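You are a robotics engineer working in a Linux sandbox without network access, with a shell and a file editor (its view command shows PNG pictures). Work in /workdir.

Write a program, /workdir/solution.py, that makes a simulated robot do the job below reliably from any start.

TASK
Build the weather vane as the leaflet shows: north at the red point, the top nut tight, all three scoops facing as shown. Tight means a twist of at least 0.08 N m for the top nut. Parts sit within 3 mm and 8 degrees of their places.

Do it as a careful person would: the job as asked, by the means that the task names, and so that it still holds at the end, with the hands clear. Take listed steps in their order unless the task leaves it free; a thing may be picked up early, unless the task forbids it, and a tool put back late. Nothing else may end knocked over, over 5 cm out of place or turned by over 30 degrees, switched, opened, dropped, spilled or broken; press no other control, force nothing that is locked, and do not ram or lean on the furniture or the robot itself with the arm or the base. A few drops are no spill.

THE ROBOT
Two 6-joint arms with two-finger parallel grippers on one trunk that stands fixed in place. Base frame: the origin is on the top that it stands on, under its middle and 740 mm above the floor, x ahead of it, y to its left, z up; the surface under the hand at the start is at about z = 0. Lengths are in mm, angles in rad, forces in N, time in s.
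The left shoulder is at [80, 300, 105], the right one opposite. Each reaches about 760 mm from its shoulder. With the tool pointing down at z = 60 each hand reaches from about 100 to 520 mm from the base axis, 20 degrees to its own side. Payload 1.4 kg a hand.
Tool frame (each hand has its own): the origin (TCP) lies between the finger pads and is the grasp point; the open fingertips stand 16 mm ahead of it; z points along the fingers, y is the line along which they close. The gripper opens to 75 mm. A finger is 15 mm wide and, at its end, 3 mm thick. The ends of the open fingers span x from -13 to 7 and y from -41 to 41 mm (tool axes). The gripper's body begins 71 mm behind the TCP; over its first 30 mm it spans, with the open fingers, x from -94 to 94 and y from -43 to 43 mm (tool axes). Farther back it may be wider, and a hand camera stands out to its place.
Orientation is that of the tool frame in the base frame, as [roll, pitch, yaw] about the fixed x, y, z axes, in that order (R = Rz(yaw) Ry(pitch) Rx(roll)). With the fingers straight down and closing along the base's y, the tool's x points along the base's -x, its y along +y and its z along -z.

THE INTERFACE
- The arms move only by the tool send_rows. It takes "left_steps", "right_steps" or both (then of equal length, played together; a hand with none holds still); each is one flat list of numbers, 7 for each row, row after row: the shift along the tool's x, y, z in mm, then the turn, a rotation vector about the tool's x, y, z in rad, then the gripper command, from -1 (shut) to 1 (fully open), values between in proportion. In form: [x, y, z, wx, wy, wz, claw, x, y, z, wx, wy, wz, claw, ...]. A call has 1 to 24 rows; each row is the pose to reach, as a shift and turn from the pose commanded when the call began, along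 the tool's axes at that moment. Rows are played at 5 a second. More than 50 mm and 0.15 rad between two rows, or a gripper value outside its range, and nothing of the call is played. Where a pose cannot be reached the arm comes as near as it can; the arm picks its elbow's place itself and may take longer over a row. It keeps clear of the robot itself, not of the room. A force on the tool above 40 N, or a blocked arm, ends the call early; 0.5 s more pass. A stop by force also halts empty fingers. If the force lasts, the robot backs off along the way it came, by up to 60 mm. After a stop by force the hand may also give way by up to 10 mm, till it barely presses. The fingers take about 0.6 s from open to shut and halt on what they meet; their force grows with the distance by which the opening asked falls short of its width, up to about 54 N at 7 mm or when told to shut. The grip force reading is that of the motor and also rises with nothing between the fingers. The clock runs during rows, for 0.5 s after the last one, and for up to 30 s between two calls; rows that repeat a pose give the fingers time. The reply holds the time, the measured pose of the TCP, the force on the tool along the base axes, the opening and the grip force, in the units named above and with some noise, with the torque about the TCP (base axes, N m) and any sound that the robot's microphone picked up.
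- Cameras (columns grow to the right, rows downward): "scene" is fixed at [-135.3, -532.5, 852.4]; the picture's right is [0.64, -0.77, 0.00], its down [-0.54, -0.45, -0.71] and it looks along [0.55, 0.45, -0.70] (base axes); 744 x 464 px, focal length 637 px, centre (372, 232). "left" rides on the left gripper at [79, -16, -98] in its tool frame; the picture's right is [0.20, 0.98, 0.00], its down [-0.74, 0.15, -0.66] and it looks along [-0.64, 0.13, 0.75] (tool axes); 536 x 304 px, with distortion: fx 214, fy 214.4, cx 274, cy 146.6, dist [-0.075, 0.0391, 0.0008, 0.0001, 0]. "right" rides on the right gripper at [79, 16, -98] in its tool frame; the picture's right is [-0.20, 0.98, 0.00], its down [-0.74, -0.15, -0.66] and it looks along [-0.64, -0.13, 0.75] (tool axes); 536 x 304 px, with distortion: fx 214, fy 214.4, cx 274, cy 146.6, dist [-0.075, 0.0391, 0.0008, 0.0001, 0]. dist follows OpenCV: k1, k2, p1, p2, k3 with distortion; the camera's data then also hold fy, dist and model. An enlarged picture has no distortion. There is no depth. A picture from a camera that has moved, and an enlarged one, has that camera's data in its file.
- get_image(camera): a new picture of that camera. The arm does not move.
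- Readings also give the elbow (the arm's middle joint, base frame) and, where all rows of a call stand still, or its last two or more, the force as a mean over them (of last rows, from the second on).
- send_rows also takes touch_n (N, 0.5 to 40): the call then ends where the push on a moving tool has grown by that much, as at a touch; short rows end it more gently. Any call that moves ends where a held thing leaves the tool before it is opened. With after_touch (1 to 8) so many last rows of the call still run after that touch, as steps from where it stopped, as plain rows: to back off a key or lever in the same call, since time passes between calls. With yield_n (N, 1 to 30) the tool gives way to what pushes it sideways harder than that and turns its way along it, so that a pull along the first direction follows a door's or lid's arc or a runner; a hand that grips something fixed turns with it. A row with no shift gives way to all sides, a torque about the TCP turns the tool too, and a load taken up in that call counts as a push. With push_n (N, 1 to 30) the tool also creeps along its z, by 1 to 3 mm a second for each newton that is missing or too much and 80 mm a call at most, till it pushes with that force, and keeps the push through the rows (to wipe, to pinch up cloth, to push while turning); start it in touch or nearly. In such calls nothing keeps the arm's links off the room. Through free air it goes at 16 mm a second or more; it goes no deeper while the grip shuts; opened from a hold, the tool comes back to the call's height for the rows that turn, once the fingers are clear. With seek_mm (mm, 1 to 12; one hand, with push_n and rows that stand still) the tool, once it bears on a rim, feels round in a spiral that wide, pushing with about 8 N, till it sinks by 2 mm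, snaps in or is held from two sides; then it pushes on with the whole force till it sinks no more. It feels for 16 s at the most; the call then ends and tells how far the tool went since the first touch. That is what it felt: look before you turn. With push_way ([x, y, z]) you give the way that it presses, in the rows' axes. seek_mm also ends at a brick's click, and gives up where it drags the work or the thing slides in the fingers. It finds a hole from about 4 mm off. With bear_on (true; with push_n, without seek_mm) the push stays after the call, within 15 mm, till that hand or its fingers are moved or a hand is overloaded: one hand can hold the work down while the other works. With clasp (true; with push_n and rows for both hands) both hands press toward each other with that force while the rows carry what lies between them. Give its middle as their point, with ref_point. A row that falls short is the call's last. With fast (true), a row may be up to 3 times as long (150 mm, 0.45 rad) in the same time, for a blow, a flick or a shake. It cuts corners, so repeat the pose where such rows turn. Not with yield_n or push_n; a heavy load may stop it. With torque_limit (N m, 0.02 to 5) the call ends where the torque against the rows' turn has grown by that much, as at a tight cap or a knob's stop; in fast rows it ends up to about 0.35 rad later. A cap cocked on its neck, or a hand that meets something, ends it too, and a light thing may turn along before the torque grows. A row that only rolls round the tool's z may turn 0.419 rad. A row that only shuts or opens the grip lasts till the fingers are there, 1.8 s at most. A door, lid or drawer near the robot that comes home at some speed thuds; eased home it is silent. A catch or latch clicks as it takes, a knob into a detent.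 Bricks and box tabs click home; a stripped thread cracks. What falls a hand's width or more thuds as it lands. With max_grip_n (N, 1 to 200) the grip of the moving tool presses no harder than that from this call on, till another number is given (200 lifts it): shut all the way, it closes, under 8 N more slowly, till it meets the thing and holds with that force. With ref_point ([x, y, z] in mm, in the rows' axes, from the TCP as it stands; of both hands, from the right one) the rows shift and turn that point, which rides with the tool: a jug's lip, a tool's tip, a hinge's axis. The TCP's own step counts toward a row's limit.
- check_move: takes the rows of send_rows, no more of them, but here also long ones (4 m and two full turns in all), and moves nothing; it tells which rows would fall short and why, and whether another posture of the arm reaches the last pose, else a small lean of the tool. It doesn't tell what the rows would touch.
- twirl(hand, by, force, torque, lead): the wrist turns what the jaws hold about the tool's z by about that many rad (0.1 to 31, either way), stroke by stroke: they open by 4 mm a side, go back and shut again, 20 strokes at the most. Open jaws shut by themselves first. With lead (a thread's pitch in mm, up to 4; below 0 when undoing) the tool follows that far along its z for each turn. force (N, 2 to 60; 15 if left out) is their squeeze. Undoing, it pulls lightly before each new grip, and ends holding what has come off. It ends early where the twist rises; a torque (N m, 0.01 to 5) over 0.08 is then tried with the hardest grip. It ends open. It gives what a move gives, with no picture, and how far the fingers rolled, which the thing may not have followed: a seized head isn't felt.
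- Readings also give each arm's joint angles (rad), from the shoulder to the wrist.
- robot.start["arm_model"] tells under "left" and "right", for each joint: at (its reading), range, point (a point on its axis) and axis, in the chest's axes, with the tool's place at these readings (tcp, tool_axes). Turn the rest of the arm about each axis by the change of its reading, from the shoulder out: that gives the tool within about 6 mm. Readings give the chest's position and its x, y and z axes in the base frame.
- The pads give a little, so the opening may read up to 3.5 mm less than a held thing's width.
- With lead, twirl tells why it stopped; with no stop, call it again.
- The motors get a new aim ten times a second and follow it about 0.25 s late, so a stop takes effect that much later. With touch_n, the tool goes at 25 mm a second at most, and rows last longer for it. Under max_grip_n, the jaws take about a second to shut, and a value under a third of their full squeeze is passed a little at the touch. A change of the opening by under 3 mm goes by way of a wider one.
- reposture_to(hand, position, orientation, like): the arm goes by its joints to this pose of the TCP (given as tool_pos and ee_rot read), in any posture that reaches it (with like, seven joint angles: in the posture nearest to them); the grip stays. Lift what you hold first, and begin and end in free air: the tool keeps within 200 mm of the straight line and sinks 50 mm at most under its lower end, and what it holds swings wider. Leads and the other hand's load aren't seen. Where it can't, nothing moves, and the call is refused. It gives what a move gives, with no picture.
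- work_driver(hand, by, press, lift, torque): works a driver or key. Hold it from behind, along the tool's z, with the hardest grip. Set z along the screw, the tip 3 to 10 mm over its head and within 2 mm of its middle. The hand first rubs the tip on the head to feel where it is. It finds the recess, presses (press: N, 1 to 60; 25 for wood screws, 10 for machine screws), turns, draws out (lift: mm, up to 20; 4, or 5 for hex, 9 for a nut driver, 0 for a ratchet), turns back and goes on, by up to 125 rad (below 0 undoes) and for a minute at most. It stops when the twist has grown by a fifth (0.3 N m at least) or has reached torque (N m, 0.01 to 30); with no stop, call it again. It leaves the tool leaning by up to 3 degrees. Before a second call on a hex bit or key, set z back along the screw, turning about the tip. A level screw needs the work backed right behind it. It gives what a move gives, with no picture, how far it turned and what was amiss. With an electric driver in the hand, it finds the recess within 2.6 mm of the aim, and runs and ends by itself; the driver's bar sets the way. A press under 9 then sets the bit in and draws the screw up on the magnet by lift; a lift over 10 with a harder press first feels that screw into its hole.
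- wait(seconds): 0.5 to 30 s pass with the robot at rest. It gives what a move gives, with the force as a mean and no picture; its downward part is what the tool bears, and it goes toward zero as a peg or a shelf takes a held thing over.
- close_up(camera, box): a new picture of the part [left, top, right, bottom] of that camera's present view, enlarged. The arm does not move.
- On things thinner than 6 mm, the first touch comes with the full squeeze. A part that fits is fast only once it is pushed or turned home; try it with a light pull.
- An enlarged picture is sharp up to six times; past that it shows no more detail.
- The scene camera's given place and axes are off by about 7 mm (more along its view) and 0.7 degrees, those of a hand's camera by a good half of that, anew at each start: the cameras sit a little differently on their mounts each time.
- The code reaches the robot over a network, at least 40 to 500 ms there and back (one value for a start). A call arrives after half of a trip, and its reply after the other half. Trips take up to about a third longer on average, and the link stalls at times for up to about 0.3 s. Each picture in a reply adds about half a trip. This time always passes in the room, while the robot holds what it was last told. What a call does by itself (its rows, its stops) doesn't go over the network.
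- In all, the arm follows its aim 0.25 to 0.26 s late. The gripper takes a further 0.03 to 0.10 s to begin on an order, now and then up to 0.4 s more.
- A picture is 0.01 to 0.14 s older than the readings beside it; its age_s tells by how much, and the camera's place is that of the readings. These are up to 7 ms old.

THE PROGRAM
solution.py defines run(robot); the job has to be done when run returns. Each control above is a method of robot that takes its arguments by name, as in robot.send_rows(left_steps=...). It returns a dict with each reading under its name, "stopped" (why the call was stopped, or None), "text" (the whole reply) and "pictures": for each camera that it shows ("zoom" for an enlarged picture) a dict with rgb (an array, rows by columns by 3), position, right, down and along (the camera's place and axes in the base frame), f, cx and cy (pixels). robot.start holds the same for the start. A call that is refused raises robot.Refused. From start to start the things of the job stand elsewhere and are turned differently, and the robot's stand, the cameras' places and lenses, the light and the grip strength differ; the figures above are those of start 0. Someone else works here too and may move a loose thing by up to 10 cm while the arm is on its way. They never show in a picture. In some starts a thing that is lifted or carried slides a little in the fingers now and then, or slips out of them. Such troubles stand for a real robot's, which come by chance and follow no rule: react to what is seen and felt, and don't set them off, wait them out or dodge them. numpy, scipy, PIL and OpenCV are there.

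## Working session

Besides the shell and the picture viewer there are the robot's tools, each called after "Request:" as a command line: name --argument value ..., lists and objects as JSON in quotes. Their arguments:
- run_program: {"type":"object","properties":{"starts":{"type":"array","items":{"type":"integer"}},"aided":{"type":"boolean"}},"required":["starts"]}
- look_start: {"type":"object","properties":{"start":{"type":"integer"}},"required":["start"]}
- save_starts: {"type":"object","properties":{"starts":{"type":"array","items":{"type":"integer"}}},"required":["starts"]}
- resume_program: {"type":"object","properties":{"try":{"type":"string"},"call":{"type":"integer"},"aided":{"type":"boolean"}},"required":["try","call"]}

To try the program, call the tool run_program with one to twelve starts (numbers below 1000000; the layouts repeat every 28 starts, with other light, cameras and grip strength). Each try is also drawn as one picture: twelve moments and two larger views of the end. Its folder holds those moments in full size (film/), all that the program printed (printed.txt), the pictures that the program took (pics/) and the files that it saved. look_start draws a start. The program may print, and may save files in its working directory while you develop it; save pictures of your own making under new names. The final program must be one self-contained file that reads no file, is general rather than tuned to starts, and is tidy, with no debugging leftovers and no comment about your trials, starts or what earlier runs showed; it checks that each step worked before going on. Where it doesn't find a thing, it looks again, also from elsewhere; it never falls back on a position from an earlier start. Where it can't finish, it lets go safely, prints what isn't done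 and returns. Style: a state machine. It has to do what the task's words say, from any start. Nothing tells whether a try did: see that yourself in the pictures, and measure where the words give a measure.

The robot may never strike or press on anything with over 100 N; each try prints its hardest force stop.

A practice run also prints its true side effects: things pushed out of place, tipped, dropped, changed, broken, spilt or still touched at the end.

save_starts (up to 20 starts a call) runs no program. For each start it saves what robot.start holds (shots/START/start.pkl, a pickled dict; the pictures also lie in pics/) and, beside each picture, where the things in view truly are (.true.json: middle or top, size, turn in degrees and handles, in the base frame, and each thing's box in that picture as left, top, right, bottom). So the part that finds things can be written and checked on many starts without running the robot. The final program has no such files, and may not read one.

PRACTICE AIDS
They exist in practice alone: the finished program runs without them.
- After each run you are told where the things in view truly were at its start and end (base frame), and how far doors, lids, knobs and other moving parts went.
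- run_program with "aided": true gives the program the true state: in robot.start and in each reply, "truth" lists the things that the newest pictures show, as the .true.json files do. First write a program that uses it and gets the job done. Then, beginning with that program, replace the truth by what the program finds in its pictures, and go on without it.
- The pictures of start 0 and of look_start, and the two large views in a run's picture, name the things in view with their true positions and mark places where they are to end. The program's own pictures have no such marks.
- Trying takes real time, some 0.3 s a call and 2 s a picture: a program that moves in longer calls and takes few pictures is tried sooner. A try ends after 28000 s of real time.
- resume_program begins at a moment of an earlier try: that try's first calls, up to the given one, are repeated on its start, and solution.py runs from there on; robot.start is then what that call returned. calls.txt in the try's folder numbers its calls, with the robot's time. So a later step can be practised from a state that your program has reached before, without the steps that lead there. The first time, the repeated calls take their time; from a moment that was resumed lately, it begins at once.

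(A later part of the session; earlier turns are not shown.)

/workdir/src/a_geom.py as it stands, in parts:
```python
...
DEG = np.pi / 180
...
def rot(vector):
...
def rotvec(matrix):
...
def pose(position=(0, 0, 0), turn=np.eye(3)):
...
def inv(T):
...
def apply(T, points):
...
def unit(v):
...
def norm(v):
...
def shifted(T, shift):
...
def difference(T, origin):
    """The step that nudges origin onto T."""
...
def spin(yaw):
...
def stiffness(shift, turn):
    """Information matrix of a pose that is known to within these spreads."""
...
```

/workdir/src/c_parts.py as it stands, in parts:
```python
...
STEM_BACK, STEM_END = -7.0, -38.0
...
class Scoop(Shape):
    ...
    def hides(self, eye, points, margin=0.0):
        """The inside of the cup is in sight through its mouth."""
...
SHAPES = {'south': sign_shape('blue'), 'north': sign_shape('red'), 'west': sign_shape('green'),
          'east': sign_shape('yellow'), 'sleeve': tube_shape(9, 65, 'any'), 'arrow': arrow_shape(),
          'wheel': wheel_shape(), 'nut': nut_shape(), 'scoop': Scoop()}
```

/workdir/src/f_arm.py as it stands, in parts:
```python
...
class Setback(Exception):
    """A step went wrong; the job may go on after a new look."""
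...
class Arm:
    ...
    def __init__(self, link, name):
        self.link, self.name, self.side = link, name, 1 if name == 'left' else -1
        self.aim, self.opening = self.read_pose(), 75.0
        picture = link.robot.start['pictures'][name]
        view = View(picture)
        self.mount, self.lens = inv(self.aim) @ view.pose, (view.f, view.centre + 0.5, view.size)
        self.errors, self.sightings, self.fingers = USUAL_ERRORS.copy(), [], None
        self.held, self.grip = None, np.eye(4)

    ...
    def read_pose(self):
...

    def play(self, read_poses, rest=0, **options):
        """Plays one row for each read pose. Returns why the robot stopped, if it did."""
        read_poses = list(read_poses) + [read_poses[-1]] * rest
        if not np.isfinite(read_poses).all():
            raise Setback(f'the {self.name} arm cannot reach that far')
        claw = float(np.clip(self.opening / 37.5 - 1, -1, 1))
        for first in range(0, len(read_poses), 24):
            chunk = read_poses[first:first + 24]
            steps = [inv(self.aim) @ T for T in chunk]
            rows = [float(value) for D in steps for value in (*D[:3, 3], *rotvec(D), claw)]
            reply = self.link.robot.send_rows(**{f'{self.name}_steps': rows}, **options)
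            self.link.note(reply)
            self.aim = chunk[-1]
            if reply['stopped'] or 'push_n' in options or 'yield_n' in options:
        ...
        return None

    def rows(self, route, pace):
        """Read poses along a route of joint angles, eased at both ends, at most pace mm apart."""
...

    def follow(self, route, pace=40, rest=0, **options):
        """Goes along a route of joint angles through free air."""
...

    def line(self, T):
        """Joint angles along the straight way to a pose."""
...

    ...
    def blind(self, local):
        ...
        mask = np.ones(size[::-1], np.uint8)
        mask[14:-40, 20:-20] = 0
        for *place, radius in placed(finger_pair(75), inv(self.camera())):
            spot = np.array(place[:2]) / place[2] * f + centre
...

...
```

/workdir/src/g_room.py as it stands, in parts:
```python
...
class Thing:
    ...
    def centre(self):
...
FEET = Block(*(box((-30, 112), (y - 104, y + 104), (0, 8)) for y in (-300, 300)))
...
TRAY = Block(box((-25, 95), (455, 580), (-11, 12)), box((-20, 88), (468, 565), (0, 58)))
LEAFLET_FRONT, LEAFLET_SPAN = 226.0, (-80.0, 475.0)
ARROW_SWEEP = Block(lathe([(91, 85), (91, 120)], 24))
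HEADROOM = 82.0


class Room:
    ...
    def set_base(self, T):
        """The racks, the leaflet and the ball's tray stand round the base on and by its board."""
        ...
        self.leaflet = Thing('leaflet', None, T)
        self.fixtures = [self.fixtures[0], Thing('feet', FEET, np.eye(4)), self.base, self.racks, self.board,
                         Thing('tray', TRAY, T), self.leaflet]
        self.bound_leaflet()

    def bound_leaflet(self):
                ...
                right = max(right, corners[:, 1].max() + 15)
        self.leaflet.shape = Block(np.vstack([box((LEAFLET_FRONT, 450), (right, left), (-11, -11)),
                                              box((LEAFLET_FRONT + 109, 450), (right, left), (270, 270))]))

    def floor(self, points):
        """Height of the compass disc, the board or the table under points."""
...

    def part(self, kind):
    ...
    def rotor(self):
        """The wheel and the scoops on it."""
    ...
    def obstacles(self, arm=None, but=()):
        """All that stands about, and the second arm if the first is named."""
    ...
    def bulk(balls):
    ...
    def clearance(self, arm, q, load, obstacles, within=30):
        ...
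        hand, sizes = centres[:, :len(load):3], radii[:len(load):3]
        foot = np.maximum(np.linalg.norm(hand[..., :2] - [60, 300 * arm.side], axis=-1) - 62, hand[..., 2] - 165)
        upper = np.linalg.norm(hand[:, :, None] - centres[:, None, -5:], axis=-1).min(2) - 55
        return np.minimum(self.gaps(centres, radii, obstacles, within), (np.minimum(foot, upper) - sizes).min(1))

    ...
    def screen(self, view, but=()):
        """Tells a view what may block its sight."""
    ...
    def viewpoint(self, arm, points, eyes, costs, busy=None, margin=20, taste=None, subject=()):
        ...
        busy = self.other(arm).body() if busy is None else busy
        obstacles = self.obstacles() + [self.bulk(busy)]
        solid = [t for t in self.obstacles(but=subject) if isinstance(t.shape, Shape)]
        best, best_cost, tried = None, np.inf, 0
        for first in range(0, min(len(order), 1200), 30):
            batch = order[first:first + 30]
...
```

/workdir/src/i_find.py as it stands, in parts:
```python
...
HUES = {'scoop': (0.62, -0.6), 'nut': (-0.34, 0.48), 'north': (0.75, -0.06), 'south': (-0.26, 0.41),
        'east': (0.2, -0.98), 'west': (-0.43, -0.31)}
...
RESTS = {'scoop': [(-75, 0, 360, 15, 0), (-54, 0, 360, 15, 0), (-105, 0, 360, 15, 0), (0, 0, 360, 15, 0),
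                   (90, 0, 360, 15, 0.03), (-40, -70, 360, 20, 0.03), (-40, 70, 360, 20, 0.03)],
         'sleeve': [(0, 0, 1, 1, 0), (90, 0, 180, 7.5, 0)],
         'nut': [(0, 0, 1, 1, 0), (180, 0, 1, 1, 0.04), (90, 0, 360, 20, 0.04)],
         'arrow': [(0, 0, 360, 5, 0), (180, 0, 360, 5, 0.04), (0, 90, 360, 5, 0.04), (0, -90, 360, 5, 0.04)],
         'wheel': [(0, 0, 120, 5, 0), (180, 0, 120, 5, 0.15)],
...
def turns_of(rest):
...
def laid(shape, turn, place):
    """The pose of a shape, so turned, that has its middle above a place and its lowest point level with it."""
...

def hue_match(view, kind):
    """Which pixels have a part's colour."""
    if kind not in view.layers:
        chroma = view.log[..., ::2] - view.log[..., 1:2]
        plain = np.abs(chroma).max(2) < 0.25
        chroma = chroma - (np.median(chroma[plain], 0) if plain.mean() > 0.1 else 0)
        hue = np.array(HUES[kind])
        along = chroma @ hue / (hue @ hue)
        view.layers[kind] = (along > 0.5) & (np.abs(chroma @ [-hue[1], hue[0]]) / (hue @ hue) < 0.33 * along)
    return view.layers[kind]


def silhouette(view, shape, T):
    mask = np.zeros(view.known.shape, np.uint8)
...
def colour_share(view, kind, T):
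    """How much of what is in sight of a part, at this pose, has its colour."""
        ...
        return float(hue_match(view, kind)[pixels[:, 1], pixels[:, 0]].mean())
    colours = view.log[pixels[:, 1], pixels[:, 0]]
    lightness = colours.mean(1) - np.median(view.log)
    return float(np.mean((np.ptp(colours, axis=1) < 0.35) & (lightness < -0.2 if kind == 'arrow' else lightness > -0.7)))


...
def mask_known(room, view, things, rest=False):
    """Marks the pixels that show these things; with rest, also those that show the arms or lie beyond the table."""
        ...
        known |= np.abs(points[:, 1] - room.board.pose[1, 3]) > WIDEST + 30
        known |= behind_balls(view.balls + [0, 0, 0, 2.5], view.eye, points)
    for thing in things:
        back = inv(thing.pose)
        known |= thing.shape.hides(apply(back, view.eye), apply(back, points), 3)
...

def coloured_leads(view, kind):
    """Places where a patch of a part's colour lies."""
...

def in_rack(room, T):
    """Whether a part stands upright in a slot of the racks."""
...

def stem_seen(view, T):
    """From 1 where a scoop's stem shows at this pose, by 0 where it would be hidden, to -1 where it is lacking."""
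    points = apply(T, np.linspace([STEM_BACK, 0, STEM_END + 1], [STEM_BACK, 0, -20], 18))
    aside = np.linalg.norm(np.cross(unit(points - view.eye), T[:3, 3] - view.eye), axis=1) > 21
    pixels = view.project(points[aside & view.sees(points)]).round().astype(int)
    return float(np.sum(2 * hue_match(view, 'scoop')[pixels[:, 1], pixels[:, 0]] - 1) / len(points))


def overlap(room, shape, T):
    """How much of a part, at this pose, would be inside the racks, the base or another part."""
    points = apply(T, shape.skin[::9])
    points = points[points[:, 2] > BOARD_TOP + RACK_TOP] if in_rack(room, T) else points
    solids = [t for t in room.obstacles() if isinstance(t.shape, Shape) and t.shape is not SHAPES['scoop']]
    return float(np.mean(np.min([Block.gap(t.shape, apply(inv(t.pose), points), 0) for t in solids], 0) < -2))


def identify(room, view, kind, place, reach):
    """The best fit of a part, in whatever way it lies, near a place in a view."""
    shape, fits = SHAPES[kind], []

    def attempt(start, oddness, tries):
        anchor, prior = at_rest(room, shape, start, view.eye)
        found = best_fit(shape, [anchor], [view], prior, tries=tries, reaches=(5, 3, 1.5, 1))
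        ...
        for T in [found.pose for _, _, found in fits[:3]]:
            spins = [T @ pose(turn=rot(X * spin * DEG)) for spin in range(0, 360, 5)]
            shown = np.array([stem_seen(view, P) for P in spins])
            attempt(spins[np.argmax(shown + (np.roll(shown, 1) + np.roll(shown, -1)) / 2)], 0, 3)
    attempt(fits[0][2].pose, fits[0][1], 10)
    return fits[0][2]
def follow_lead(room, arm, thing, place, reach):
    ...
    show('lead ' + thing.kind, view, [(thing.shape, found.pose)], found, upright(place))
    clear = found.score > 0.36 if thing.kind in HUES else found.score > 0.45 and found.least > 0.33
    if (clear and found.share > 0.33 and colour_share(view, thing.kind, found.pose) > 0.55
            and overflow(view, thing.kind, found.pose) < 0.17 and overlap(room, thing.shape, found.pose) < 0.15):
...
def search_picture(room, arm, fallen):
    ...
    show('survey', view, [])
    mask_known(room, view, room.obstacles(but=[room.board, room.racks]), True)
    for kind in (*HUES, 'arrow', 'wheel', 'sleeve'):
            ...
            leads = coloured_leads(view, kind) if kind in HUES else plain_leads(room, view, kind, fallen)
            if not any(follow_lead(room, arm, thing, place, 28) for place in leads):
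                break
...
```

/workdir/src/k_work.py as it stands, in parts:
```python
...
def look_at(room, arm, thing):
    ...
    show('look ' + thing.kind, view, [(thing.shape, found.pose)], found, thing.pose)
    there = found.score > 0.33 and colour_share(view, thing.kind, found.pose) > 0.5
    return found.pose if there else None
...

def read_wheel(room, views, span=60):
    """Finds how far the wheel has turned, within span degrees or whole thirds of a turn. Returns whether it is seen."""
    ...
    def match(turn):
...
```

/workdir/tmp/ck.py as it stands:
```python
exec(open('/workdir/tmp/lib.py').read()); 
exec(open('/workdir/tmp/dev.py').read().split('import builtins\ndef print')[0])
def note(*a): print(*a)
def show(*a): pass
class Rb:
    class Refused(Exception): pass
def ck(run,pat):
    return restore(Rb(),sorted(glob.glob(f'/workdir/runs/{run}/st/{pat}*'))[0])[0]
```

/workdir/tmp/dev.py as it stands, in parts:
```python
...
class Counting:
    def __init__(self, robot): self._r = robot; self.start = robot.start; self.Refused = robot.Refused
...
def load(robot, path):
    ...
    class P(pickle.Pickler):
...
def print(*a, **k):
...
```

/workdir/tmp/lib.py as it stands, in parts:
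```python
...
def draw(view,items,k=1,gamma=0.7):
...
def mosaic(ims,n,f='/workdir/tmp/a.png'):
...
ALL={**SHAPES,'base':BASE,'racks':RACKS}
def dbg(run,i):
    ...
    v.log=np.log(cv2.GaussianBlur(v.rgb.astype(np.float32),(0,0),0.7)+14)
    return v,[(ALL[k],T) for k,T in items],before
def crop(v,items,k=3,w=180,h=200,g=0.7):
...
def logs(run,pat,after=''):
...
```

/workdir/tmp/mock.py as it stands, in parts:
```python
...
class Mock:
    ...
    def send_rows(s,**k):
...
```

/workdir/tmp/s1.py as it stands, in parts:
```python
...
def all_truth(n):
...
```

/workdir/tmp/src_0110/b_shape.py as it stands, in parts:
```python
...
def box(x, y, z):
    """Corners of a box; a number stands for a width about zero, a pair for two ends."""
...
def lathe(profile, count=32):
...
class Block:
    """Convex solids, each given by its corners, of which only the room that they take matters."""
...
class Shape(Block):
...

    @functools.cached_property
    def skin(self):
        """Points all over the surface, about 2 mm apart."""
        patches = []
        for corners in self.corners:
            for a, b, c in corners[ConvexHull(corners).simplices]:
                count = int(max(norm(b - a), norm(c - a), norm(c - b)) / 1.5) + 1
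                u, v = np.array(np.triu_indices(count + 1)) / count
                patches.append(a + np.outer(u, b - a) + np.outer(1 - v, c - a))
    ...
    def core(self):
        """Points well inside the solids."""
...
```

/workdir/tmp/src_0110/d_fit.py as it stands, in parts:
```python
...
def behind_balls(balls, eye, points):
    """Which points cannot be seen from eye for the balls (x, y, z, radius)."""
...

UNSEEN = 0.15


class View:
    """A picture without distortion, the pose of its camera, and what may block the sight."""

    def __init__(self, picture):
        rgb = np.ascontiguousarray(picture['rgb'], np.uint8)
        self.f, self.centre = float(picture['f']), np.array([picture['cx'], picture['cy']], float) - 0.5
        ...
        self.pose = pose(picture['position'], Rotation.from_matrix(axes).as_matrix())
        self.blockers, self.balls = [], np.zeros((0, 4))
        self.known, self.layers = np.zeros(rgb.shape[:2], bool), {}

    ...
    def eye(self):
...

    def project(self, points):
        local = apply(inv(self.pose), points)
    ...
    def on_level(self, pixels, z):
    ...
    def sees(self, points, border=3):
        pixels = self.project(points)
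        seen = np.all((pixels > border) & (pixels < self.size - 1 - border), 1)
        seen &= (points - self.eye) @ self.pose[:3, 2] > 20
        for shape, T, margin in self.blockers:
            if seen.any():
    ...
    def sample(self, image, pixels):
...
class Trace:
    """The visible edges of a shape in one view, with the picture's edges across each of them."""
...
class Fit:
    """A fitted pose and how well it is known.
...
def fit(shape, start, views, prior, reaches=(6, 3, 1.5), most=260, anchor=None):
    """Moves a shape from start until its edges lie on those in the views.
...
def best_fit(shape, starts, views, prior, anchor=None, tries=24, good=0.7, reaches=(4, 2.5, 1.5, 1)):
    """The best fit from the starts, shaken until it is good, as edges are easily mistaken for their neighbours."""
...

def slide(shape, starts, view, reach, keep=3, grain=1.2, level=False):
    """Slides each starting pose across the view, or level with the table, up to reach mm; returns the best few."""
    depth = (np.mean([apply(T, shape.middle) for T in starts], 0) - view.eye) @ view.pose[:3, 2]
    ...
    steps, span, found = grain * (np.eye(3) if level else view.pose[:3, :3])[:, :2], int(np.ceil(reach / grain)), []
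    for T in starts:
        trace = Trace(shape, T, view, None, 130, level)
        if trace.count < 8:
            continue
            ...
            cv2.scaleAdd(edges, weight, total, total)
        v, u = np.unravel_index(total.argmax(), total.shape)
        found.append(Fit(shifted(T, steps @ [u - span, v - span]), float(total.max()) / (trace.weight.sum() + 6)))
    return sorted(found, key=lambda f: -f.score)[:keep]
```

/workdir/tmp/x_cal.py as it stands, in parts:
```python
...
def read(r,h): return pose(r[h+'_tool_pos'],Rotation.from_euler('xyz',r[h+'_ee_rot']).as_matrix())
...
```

View /workdir/tmp/a.png

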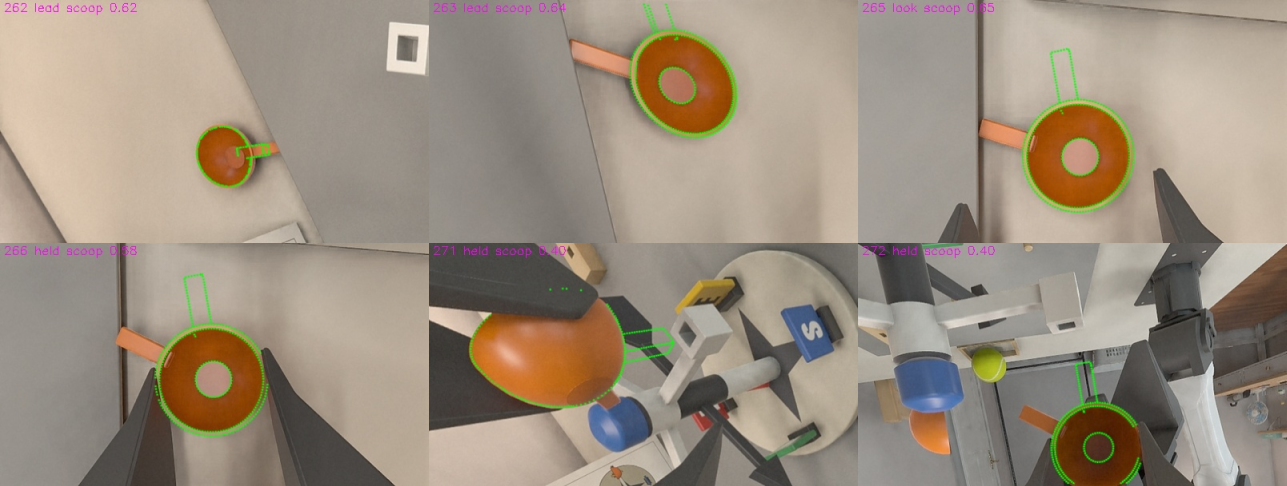

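```bash
cd /workdir; grep -m3 "truth.*south" runs/020_start45/log.txt; grep -B2 -m1 "not where" runs/020_start45/log.txt | cut -c1-120; cat > tmp/s7.py <<'E'
exec(open('/workdir/tmp/lib.py').read())
for run in sorted(glob.glob('/workdir/runs/020*')):
    run=run.split('/')[-1]; out={1:[],-1:[]}
    for i in logs(run,'survey'):
        v,_,_=dbg(run,i); ch=v.log[...,::2]-v.log[...,1:2]
        band=np.median(ch[262:296,190:350],(0,1)); side=1 if abs(v.centre[0])>0 and np.median(v.log[255:270,128:140])<np.median(v.log[255:270,400:412]) else -1
        plain=np.abs(ch-band).max(2)<0.2; plain[200:]=False
        out[1].append(np.r_[band,np.median(ch[plain],0)-band, np.median(v.log[262:296,190:350])])
    a=np.array(out[1]); a=a[np.argsort(a[:,0]-a[:,1])]; print(run,a[0],a[len(a)//2],a[-1])
E
python3 tmp/s7.py
```

```text
     truth 2 south sign [415.0, 330.0, 38.0] -90.0 0
     truth 90 south sign [413.0, 330.0, 53.0] -90.0 0
     truth 95 south sign [207.0, 151.0, 75.0] 90.0 1
== STATE 0074_take_south t=162 cpu=44
029 look south 0.55 [-5.95  2.95  3.91  0.03  0.95  2.13]
>>> Setback: the south is not where it was.
020_start28 [-0.   -0.02  0.01 -0.03  4.32] [ 0.   -0.03  0.   -0.02  4.39] [ 0.04 -0.04  0.01 -0.03  4.26]
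020_start30 [ 0.02 -0.1   0.02 -0.03  4.23] [ 0.07 -0.12 -0.02  0.    4.18] [ 0.18 -0.2  -0.02  0.01  3.48]
020_start34 [-0.03  0.01  0.02 -0.03  4.06] [ 0.   -0.03  0.08 -0.07  4.09] [ 0.08 -0.09  0.02 -0.02  4.32]
020_start35 [-0.07  0.03  0.   -0.02  4.18] [-0.01  0.    0.02 -0.03  4.47] [ 0.02 -0.03 -0.01 -0.    4.35]
020_start36 [-0.04 -0.04  0.04 -0.04  4.17] [ 0.01 -0.07 -0.01  0.01  4.29] [ 0.04 -0.08  0.03 -0.05  4.21]
020_start40 [-0.01 -0.01  0.04 -0.04  4.08] [ 0.03 -0.05  0.02 -0.03  4.15] [ 0.08 -0.09 -0.03 -0.    3.81]
020_start45 [ 0.01 -0.07  0.02 -0.03  4.33] [ 0.03 -0.07 -0.02 -0.01  4.12] [ 0.07 -0.12 -0.03  0.01  3.83]
020_start53 [-0.07  0.01  0.07 -0.08  3.84] [ 0.1  -0.1   0.01 -0.01  4.4 ] [ 0.18 -0.16 -0.06  0.02  4.25]
```

```bash
cd /workdir; cat > tmp/moves.py <<'E'
import re,sys,glob,numpy as np
for f in sorted(sum([glob.glob(f'/workdir/runs/{p}*/log.txt') for p in sys.argv[1:]],[])):
    cur=''; seen={}; out=[]
    for l in open(f):
        if l.startswith('== STATE'): cur=l.split()[2]
        m=re.match(r'\s+truth (\d+) (.*) \[(.*)\] (\S+) (\S+)',l)
        if m:
            n,c=m.group(2),np.array(eval(m.group(3))); k=cur.split('_')[-1]; st=cur.split('_')[1]
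            if n in seen and (not k or k not in n or st in('locate','take','prepare')) and min(np.linalg.norm(c-p) for p in seen[n])>8 and not ('scoop' in n and (len(seen[n])<3 or c[2]>150)) and not (c[2]>100): out.append(f'{cur}: {n} {c} from {seen[n][-1]}')
            seen.setdefault(n,[]).append(c)
    print(f.split('/')[3],out)
E
python3 tmp/moves.py 020 019 018 | grep -v "\[\]" | cut -c1-600
```

```text
020_start28 ['0129_locate_west: west sign [405.  99.  14.] from [464. 320.  53.]']
020_start35 ['0459_locate_scoop: wind scoop [ 281. -178.   19.] from [ 440. -139.   43.]']
020_start36 ['0193_locate_sleeve: mast sleeve [234. 222.  20.] from [ 141. -109.   25.]', '0537_locate_scoop: wind scoop [253. 281.  19.] from [ 493. -306.   42.]']
020_start40 ['0446_locate_scoop: wind scoop [ 310. -199.   19.] from [ 490. -338.   43.]']
```

```bash
cd /workdir; cp -r src tmp/src_020; cat > tmp/ed.py <<'E'
def sub(path, old, new, count=1):
    s = open('/workdir/src/' + path).read()
    assert s.count(old) >= 1, (path, old[:60])
    assert count != 1 or s.count(old) == 1, ('ambiguous', path, old[:60])
    open('/workdir/src/' + path, 'w').write(s.replace(old, new))
def between(path, start, end, new):
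    s = open('/workdir/src/' + path).read()
    i = s.index(start); k = s.index(end, i) if end else len(s)
    open('/workdir/src/' + path, 'w').write(s[:i] + new + s[k:])
E
cat > tmp/e1.py <<'E'
exec(open('/workdir/tmp/ed.py').read())
# ---- views
sub('d_fit.py', "    def __init__(self, picture):\n", "    def __init__(self, picture, cast=(0, 0)):\n")
sub('d_fit.py', "        self.blockers, self.balls = [], np.zeros((0, 4))\n", "        self.cast, self.blockers, self.balls = cast, [], np.zeros((0, 4))\n")
sub('d_fit.py', """    def project(self, points):""", '''    @functools.cached_property
    def chroma(self):
        """The colour of each pixel against grey, as log(red / green) and log(blue / green)."""
        chroma = self.log[..., ::2] - self.log[..., 1:2] - np.float32(self.cast)
        plain = np.abs(chroma).max(2) < 0.14
        return chroma - (np.median(chroma[plain], 0) if plain.mean() > 0.1 else 0)

    def project(self, points):''')
sub('d_fit.py', "        seen = np.all((pixels > border) & (pixels < self.size - 1 - border), 1)\n",
 "        seen = np.all((pixels > border) & (pixels < self.size - 1 - border), 1)\n        seen &= pixels[:, 1] < self.centre[1] + PALM * self.f\n")
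sub('d_fit.py', "UNSEEN = 0.15\n", "# Below this slope a hand's camera shows the hand itself.\nPALM = 0.42\n# What an edge counts for where it cannot be seen.\nUNSEEN = 0.15\n")
sub('d_fit.py', '''def slide(shape, starts, view, reach, keep=3, grain=1.2, level=False):
    """Slides each starting pose across the view, or level with the table, up to reach mm; returns the best few."""''',
'''def slide(shape, starts, view, reach, keep=3, grain=1.2, level=False, allowed=None):
    """Slides each starting pose across the view, or level with the table, up to reach mm; returns the best few.

    allowed tells of places whether the shape's middle may be there.
    """''')
sub('d_fit.py', "    for T in starts:\n        trace = Trace(shape, T, view, None, 130, level)\n",
"""    offsets = np.moveaxis(np.mgrid[-span:span + 1, -span:span + 1][::-1], 0, -1) @ steps.T
    mask = allowed(apply(starts[0], shape.middle) + offsets.reshape(-1, 3)).reshape(offsets.shape[:2]) if allowed else 1
    for T in starts:
        trace = Trace(shape, T, view, None, 130, level)
""")
sub('d_fit.py', """        v, u = np.unravel_index(total.argmax(), total.shape)
        found.append(Fit(shifted(T, steps @ [u - span, v - span]), float(total.max()) / (trace.weight.sum() + 6)))""",
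"""        total *= mask
        best = np.unravel_index(total.argmax(), total.shape)
        found.append(Fit(shifted(T, offsets[best]), float(total[best]) / (trace.weight.sum() + 6)))""")
# ---- arm
sub('f_arm.py', """        picture = link.robot.start['pictures'][name]
        view = View(picture)
""", """        view = View(link.robot.start['pictures'][name])
        palm = view.log[int(view.centre[1] + 1.3 * PALM * view.f):-8, view.size[0] // 3:-view.size[0] // 3]
        self.cast = np.median(palm[..., ::2] - palm[..., 1:2], (0, 1))
""")
sub('f_arm.py', "        view = View(picture)\n", "        view = View(picture, self.cast)\n")
sub('f_arm.py', "        mask[14:-40, 20:-20] = 0\n", "        mask[14:int(centre[1] + PALM * f) - 6, 20:-20] = 0\n")
between('f_arm.py', "    def play(self", "    def rows(self", '''    def steps(self, read_poses):
        """The arguments of a call that has one row for each read pose."""
        claw = np.clip(self.opening / 37.5 - 1, -1, 1)
        steps = inv(self.aim) @ np.array(read_poses)
        return {f'{self.name}_steps': [float(value) for D in steps for value in (*D[:3, 3], *rotvec(D), claw)]}

    def play(self, read_poses, rest=0, **options):
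        """Plays one row for each read pose. Returns why the robot stopped, if it did."""
        read_poses = list(read_poses) + [read_poses[-1]] * rest
        if not np.isfinite(read_poses).all():
            raise Setback(f'the {self.name} arm cannot reach that far')
        for first in range(0, len(read_poses), 24):
            chunk = read_poses[first:first + 24]
            reply = self.link.robot.send_rows(**self.steps(chunk), **options)
            self.link.note(reply)
            self.aim = chunk[-1]
            if reply['stopped'] or 'out of reach' in reply['text']:
                self.aim = self.read_pose()
                return reply['stopped'] or 'out of reach'
        return None

    def allows(self, route):
        """Whether the robot, which keeps clear of itself, would go along a route of joint angles."""
        poses = self.rows(route, 12)
        picks = np.unique(np.linspace(0, len(poses) - 1, 24).astype(int))
        return 'fall short' not in self.link.robot.check_move(**self.steps([poses[i] for i in picks]))['text']

''')
between('f_arm.py', "    def follow(self", "    def line(self", '''    def follow(self, route, pace=40, rest=0):
        """Goes along a route of joint angles through free air; if something is in the way, it stops pushing."""
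        stopped = self.play(self.rows(route, pace), rest)
        miss = difference(self.aim, self.read_pose())
        if not stopped and (norm(miss[:3]) > 20 or norm(miss[3:]) > 6 * DEG):
            stopped = self.play(self.rows([self.q], 10), 2) or 'it touches something'
        if stopped:
            raise Setback(f'the {self.name} arm was held up ({stopped})')

''')
# ---- room
sub('g_room.py', """LEAFLET_FRONT, LEAFLET_SPAN = 226.0, (-80.0, 475.0)
ARROW_SWEEP = Block(lathe([(91, 85), (91, 120)], 24))
HEADROOM = 82.0
""", '''# The leaflet stands somewhere within its span, and always covers its core.
LEAFLET_FRONT, LEAFLET_SPAN, LEAFLET_CORE = 226.0, (-80.0, 475.0), (35.0, 360.0)
ARROW_SWEEP = Block(lathe([(91, 85), (91, 120)], 24))
ROTOR_SWEEP = Block(lathe([(90, 127), (90, 190)], 24))
HEADROOM = 82.0


def leaflet_block(span):
    return Block(np.vstack([box((LEAFLET_FRONT, 450), span, (-11, -11)), box((LEAFLET_FRONT + 109, 450), span, (270, 270))]))
''')
sub('g_room.py', """        self.fixtures = [self.fixtures[0], Thing('feet', FEET, np.eye(4)), self.base, self.racks, self.board,
                         Thing('tray', TRAY, T), self.leaflet]
""", """        around = [self.fixtures[0], Thing('feet', FEET, np.eye(4)), Thing('tray', TRAY, T)]
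        self.fixtures = [*around, self.base, self.racks, self.board, self.leaflet]
        self.clutter = [*around, Thing('leaflet', leaflet_block(LEAFLET_CORE), T)]
""")
between('g_room.py', "        self.leaflet.shape = Block(", "    def floor(self", '''        self.leaflet.shape = leaflet_block((right, left))

    def in_the_open(self, eye, places, clutter=None):
        """Which places lie neither in nor behind the robot's foot, the tray or the leaflet."""
        backs = [(thing.shape, inv(thing.pose)) for thing in clutter or self.clutter]
        return ~np.any([shape.hides(apply(back, eye), apply(back, places), -4) for shape, back in backs], 0)

''')
sub('g_room.py', "        foot = np.maximum(np.linalg.norm(hand[..., :2] - [60, 300 * arm.side], axis=-1) - 62, hand[..., 2] - 165)\n",
 "        foot = np.maximum(np.hypot(hand[..., 0] - 60, np.abs(hand[..., 1]) - 300) - 64, hand[..., 2] - 165)\n")
sub('g_room.py', "        obstacles = self.obstacles() + [self.bulk(busy)]\n",
 "        obstacles = self.obstacles() + [self.bulk(busy)]\n        if self.rotor():\n            obstacles.append(Thing('sweep', ROTOR_SWEEP, self.base.pose))\n")
# ---- finding
between('i_find.py', "def hue_match(", "def silhouette(", '''def hue_match(view, kind):
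    """Which pixels have a part's colour."""
    if kind not in view.layers:
        hue = np.array(HUES[kind])
        along, across = (view.chroma @ way / (hue @ hue) for way in (hue, hue[::-1] * [-1, 1]))
        view.layers[kind] = (along > 0.45) & (np.abs(across) < 0.33 * along)
    return view.layers[kind]


''')
sub('i_find.py', """    colours = view.log[pixels[:, 1], pixels[:, 0]]
    lightness = colours.mean(1) - np.median(view.log)
    return float(np.mean((np.ptp(colours, axis=1) < 0.35) & (lightness < -0.2 if kind == 'arrow' else lightness > -0.7)))
""", """    grey = np.abs(view.chroma[pixels[:, 1], pixels[:, 0]]).max(1) < 0.2
    lightness = view.log[pixels[:, 1], pixels[:, 0]].mean(1) - np.quantile(view.log, 0.7)
    return float(np.mean(grey & (lightness < -0.2 if kind == 'arrow' else lightness > -0.7)))
""")
sub('i_find.py', "        known |= behind_balls(view.balls + [0, 0, 0, 2.5], view.eye, points)\n",
 "        known |= behind_balls(view.balls + [0, 0, 0, 2.5], view.eye, points)\n        known |= pixels[..., 1].ravel() > view.centre[1] + PALM * view.f\n")
between('i_find.py', "def coloured_leads(", "def in_rack(", '''def coloured_leads(room, view, kind):
    """Places where a patch of a part's colour lies."""
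    patches = cv2.morphologyEx((hue_match(view, kind) & ~view.known).astype(np.uint8), cv2.MORPH_CLOSE, np.ones((5, 5)))
    _, _, stats, middles = cv2.connectedComponentsWithStats(patches)
    places = view.on_level(middles[1:], 28)
    areas = stats[1:, cv2.CC_STAT_AREA] * ((places - view.eye) @ view.pose[:3, 2] / view.f) ** 2
    return [places[i] for i in np.argsort(-areas) if 110 < areas[i] < 6000 and room.in_the_open(view.eye, places[[i]])[0]][:4]


def plain_leads(room, view, kind, fallen):
    """Places where the outline of a part without colour suits the edges that nothing else explains."""
    allowed, shape = functools.partial(room.in_the_open, view.eye), SHAPES[kind]
    edges = np.max([view.edges(1.0, 0, sector) for sector in range(0, 8, 2)], 0) > 0.45
    points = view.on_level(np.argwhere(edges)[:, ::-1], 20)
    local = np.abs(apply(inv(room.board.pose), points) - room.board.shape.middle) - room.board.shape.half
    points = points[(np.abs(local[:, :2].max(1)) > 10) & (np.linalg.norm(points - view.eye, axis=1) < 600) & allowed(points)]
    cells, members = np.unique(np.round(points[:, :2] / 80), axis=0, return_inverse=True)
    counts = np.bincount(members.ravel(), 0.15 + 0.85 * allowed(points, [room.leaflet]))
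    cells, places = 80 * cells[np.argsort(-counts)[:np.sum(counts > 8)]], []
    for rest in (rest for rest in RESTS[kind] if fallen or not rest[4]):
        found = []
        for cell in cells[:max(8, 300 // len(turns_of(rest)))]:
            starts = [laid(shape, turn, np.r_[cell, room.floor(np.r_[cell, 0])]) for turn in turns_of(rest)]
            found += slide(shape, starts, view, 52, 1, 2.0, True, allowed)
        for lead in sorted(found, key=lambda f: -f.score)[:3]:
            places.append((lead.score - rest[4] - 0.08 * (kind == 'sleeve' and rest[0] != 0), apply(lead.pose, shape.middle)))
    places = [place for score, place in sorted(places, key=lambda entry: -entry[0]) if score > 0.3]
    return [place for i, place in enumerate(places) if all(norm(place - other) > 25 for other in places[:i])][:3]


''')
between('i_find.py', "def stem_seen(", "def overlap(", '''def stem_seen(view, T):
    """From 1 where a scoop's stem shows at this pose, by 0 where it would be hidden, to -1 where it is lacking."""
    points = apply(T, np.linspace([STEM_BACK, 0, STEM_END + 1], [STEM_BACK, 0, -20], 18))
    sights, hue = unit(points - view.eye), np.array(HUES['scoop'])
    shown = (np.linalg.norm(np.cross(sights, T[:3, 3] - view.eye), axis=1) > 21) & view.sees(points)
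    bands = points + np.array([0, -7, 7])[:, None, None] * unit(np.cross(sights, T[:3, 2]))
    stem, *beside = view.sample(view.chroma, view.project(bands)) @ hue / (hue @ hue)
    excess = stem - np.minimum(np.maximum(*beside), 0.45)
    return float(np.clip(excess / 0.09 - 1, -1, 1) @ shown / len(points))


def best_spin(kind, T, views):
    """T turned about the axis of a cup or hub until what stands out from it suits the views."""
    if kind == 'scoop':
        spins = [T @ pose(turn=rot(X * angle * DEG)) for angle in range(0, 360, 4)]
        shown = np.array([sum(stem_seen(view, P) for view in views) for P in spins])
        return spins[np.argmax(shown + (np.roll(shown, 1) + np.roll(shown, -1)) / 2)]
    found = slide(SHAPES[kind], [T @ spin(angle * DEG) for angle in range(-60, 61, 2)], views[-1], 3, 1, 0.8)
    return pose(T[:3, 3], found[0].pose[:3, :3]) if found else T


''')
between('i_find.py', "            spins = [T @ pose(turn=rot(X * spin", "    attempt(fits[0][2].pose", "            attempt(best_spin(kind, T, [view]), 0, 3)\n")
sub('i_find.py', """    clear = found.score > 0.36 if thing.kind in HUES else found.score > 0.45 and found.least > 0.33
    if (clear and found.share > 0.33 and colour_share""", """    needed = {'sleeve': (0.55, 0.45, 0.55), 'arrow': (0.42, 0.3, 0.4), 'wheel': (0.42, 0.3, 0.4)}.get(thing.kind, (0.33, 0, 0.33))
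    if (np.greater((found.score, found.least, found.share), needed).all() and colour_share""")
between('i_find.py', "    mask_known(room, view, room.obstacles(but=[room.board, room.racks]), True)", "            if not any(follow_lead", '''    mask_known(room, view, [thing for thing in room.obstacles() if thing in room.things], True)
    for kind in (*HUES, 'arrow', 'wheel', 'sleeve'):
        if kind == 'arrow':
            mask_known(room, view, [room.racks] if fallen else [room.racks, room.base])
        for thing in [t for t in room.things if t.kind == kind and t.pose is None]:
            leads = coloured_leads(room, view, kind) if kind in HUES else plain_leads(room, view, kind, fallen)
''')
# ---- close looks
between('k_work.py', "    there = found.score > 0.33 and", "def read_wheel(", '''    there = found.score > 0.28 and colour_share(view, thing.kind, found.pose) > 0.5
    return found.pose if there and (thing.kind != 'scoop' or stem_seen(view, found.pose) > -0.2) else None


def fit_held(room, arm, views):
    """Finds how the held part lies between the pads. Returns whether the views show it."""
    if arm.empty:
        raise Setback(f'the {arm.held.kind} has slipped out')
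    thing, tool = arm.held, arm.tool
    thing.pose, axes = tool @ arm.grip, np.kron(np.eye(2), tool[:3, :3])
    views = [room.screen(view, [thing]) for view in views]
    rock, good = (4 * DEG, 0.5) if thing.kind == 'scoop' else (0.7 * DEG, 0.62)
    spins = thing.kind in ('arrow', 'wheel')

    def prior(shift, turn):
        spread = np.linalg.inv(axes @ stiffness([shift, 1.0, shift], [rock, turn, rock]) @ axes.T)
        spread[3:, 3:] += spins * (3 * DEG) ** 2 * np.outer(thing.pose[:3, 2], thing.pose[:3, 2])
        return np.linalg.inv(spread)

    def seek(T):
        starts = [shifted(T, depth * unit(thing.centre - views[-1].eye)) for depth in (0, -3.5, 3.5, -7, 7)]
        found = best_fit(thing.shape, starts, views, prior(2, 3 * DEG), None, 16, good + 0.08, (3, 2, 1.2, 0.8))
        if found.score > good:
            return found
        wide, slips = prior(7, 15 * DEG), itertools.product((-7, 0, 7), (-7, 0, 7), range(-30, 31, 10))
        starts = [tool @ pose((x, 0, z + 6), rot(Y * pitch * DEG)) @ pose(-6 * Z) @ inv(tool) @ T for x, z, pitch in slips]
        rough = sorted((fit(thing.shape, start, views, wide, (4, 2), 70, T) for start in starts), key=lambda f: -f.score)
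        slid = best_fit(thing.shape, [f.pose for f in rough[:4]], views, wide, T, 10, good + 0.08, (3, 2, 1.2, 0.8))
        return slid if slid.score > found.score + 0.05 else found

    def stem_lacks(T):
        return thing.kind == 'scoop' and sum(stem_seen(view, T) for view in views) < -0.15

    found = seek(thing.pose)
    if stem_lacks(found.pose) or spins and found.score < 0.5:
        spun = seek(best_spin(thing.kind, found.pose, views))
        found = found if spins and found.score > spun.score else spun
    for view in views:
        show('held ' + thing.kind, view, [(thing.shape, found.pose)], found, thing.pose)
    if found.score < 0.22 or colour_share(views[-1], thing.kind, found.pose) < 0.4 or stem_lacks(found.pose):
        return False
    arm.grip, thing.pose = inv(tool) @ found.pose, found.pose
    return True


''')
E
python3 tmp/e1.py && sed -i 's/keep.pop(.log.); keep.pop/keep.pop("chroma", None); keep.pop("log"); keep.pop/' tmp/dev.py && python3 - <<'E'
s=open('/workdir/tmp/lib.py').read()
s=s.replace("    return v,[(ALL[k],T)","""    if 'cast' not in d: v.cast=CAST(run,v)
    return v,[(ALL[k],T)""")
s+='''
_C={}
def CAST(run,v):
    if run not in _C:
        n=int(run.split('start')[1].split('_')[0]); _C[run]={}
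        for i in logs(run,'survey'):
            name,d,_,_=pickle.load(open(f'/workdir/runs/{run}/dbg/{i:03d}.pkl','rb')); l=np.log(d['rgb'][262:296,190:350]+14.); _C[run].setdefault(round(d['f'],2),[]).append(np.median(l[...,::2]-l[...,1:2],(0,1)))
    ch=v.log[...,::2]-v.log[...,1:2]; cs=[np.median(c,0) for c in _C[run].values()]
    return max(cs,key=lambda c:(np.abs(ch-c).max(2)<0.06).mean())
'''
open('/workdir/tmp/lib.py','w').write(s)
E
cat > tmp/s8.py <<'E'
exec(open('/workdir/tmp/ck.py').read())
exec(open('/workdir/tmp/s1.py').read().split("import os")[1].split("for n in range")[0])
# sleeve leads in survey pictures: rank of the true place
for run in ('020_start30','020_start53','020_start34','020_start36','020_start40'):
    b=ck(run,'*locate_sleeve'); room=b.room; room.set_base(room.base.pose); n=int(run.split('start')[1]); tr=all_truth(n)
    bb=[t for t in tr if 'base' in t['name']][0]['centre']; P=np.array([t for t in tr if 'sleeve' in t['name']][0]['centre'])+np.r_[room.base.pose[:2,3]-bb[:2],0]
    room.part('sleeve').pose=None; out=[]; t0=time.time(); nl=0; ids=logs(run,'survey')[:45]
    for i in ids:
        v,_,_=dbg(run,i); mask_known(room,v,[t for t in room.obstacles() if t in room.things]+[room.racks,room.base],True)
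        L=plain_leads(room,v,'sleeve',False); nl+=len(L)
        if v.sees(P[None],15)[0] and norm(P-v.eye)<560: out.append(next((str(k) for k,l in enumerate(L) if norm((l-P)[:2])<25),'-%d'%i))
    print(run,' '.join(out),'leads/pic %.1f  s/pic %.2f'%(nl/len(ids),(time.time()-t0)/len(ids)))
E
python3 tmp/s8.py
```

```text
020_start30 0 -89 0 1 -153 0 2 leads/pic 2.4  s/pic 1.30
020_start53 0 -39 0 0 2 1 0 0 0 2 0 leads/pic 2.6  s/pic 1.33
020_start34 -7 0 2 0 leads/pic 2.5  s/pic 1.28
020_start36 0 leads/pic 2.2  s/pic 1.32
020_start40 0 0 -172 -180 -185 -190 -192 -231 leads/pic 2.5  s/pic 1.31
```

```bash
cd /workdir; cat > tmp/s9.py <<'E'
exec(open('/workdir/tmp/ck.py').read())
exec(open('/workdir/tmp/s1.py').read().split("import os")[1].split("for n in range")[0])
ims=[]
for run in ('020_start30','020_start53'):
    b=ck(run,'*locate_sleeve'); room=b.room; room.set_base(room.base.pose); n=int(run.split('start')[1]); tr=all_truth(n)
    bb=[t for t in tr if 'base' in t['name']][0]['centre']; P=np.array([t for t in tr if 'sleeve' in t['name']][0]['centre'])+np.r_[room.base.pose[:2,3]-bb[:2],0]
    room.part('sleeve').pose=None; tp=fn=0
    for i in logs(run,'lead sleeve'):
        v,items,before=dbg(run,i); sh,T=items[0]
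        f=fit(sh,T,[v],stiffness(1,0.02),(1.5,1)); true=norm((apply(T,sh.middle)-P)[:2])<15
        ok=np.greater((f.score,f.least,f.share),(0.55,0.45,0.55)).all() and colour_share(v,'sleeve',T)>0.55
        tp+=ok and true
        if ok!=true: print(run,i,'true' if true else 'FALSE',np.round([f.score,f.least,f.share,colour_share(v,'sleeve',T)],2),apply(T,sh.middle),room.in_the_open(v.eye,apply(T,sh.middle)[None])); ims.append(draw(v,items))
    print(run,'tp',tp,'of',len(logs(run,'lead sleeve')))
if ims: mosaic([cv2.resize(i,None,fx=.6,fy=.6) for i in ims[:8]],4)
# stems
for run in sorted(glob.glob('/workdir/runs/020*')):
    run=run.split('/')[-1]; o=[]
    for i in logs(run,'(?:held|look) scoop'):
        v,items,_=dbg(run,i); o.append('%d:%.1f/%.1f'%(i,stem_seen(v,items[0][1]),colour_share(v,'scoop',items[0][1])))
    if o: print(run,' '.join(o))
for i in (263,265,266):
    v,items,_=dbg('020_start40',i); print(stem_seen(v,best_spin('scoop',items[0][1],[v])),difference(best_spin('scoop',items[0][1],[v]),items[0][1])/DEG)
for run,i in (('020_start34',112),('020_start36',94)):
    v,items,_=dbg(run,i); T=best_spin('arrow',items[0][1],[v]); print(difference(T,items[0][1])/DEG, fit(items[0][0],T,[v],stiffness(2,0.05)).score)
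o=collections.defaultdict(list)
for run in sorted(glob.glob('/workdir/runs/020*')):
    run=run.split('/')[-1]
    for k in SHAPES:
        for i in logs(run,'(?:held|look) '+k)[:8]:
            v,items,_=dbg(run,i); o[k].append(colour_share(v,k,items[0][1]))
for k in o: print(k,np.sort(o[k])[:7])
E
python3 tmp/s9.py
```

```text
020_start30 tp 14 of 162
020_start53 tp 1 of 156
020_start35 147:0.9/1.0 148:0.8/1.0 151:0.9/1.0 152:1.0/0.9 157:0.9/1.0 158:1.0/0.9 163:1.0/1.0 164:1.0/0.9 179:1.0/1.0 180:1.0/1.0 185:0.7/1.0 186:0.8/0.8 191:1.0/1.0 192:0.8/0.8 197:1.0/1.0 198:0.8/0.9
020_start36 142:0.9/1.0 143:0.9/0.9 148:1.0/1.0 149:0.9/0.8 154:1.0/1.0 155:0.9/1.0 164:0.7/1.0 165:0.5/0.9 167:0.8/0.7 168:0.9/0.9 170:0.9/0.9 171:1.0/0.8 176:0.9/1.0 177:1.0/0.8 182:0.9/1.0 183:1.0/0.9 190:0.7/1.0 191:0.7/1.0 196:1.0/1.0 197:0.7/0.7 202:1.0/1.0 203:0.7/0.7
020_start40 145:0.7/1.0 146:0.4/0.9 148:0.9/1.0 149:1.0/0.9 151:0.9/1.0 152:1.0/0.9 157:0.9/1.0 158:1.0/0.9 163:0.9/1.0 164:1.0/0.9 199:0.0/1.0 200:0.2/1.0 205:1.0/1.0 206:0.2/0.7 211:1.0/1.0 212:0.2/0.7 213:0.2/0.7 218:1.0/1.0 219:0.1/0.7 224:1.0/1.0 225:0.1/0.7 265:-0.8/0.7 266:-0.8/0.7 271:-0.8/1.0 272:-0.6/0.8 277:-0.8/1.0 278:-0.7/0.8
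0.9444444444444444 [  0.     0.     0.   -16.22   1.46  61.89]
0.8333333333333334 [  0.     0.     0.   -16.14   1.61  61.91]
0.8333333333333334 [  0.     0.     0.   -12.01   6.39  54.32]
[  0.     0.     0.    -0.46   0.11 -26.  ] 0.6521784515692379
[  0.     0.     0.    -0.81   0.48 -21.98] 0.6974751751263133
south [0.73 0.75 0.76 0.79 0.79 0.8  0.81]
north [0.67 0.69 0.76 0.76 0.77 0.79 0.81]
west [0.67 0.67 0.72 0.73 0.74 0.74 0.75]
east [0.79 0.81 0.83 0.84 0.85 0.86 0.86]
sleeve [0.75 0.79 0.83 0.84 0.87 0.92 0.92]
arrow [0.75 0.78 0.78 0.78 0.78 0.78 0.8 ]
wheel [0.78 0.8  0.8  0.91 0.92 0.93 0.93]
nut [0.82 0.91 0.91 0.91 0.91 0.92 0.92]
scoop [0.84 0.85 0.88 0.88 0.9  0.91 0.92]
```

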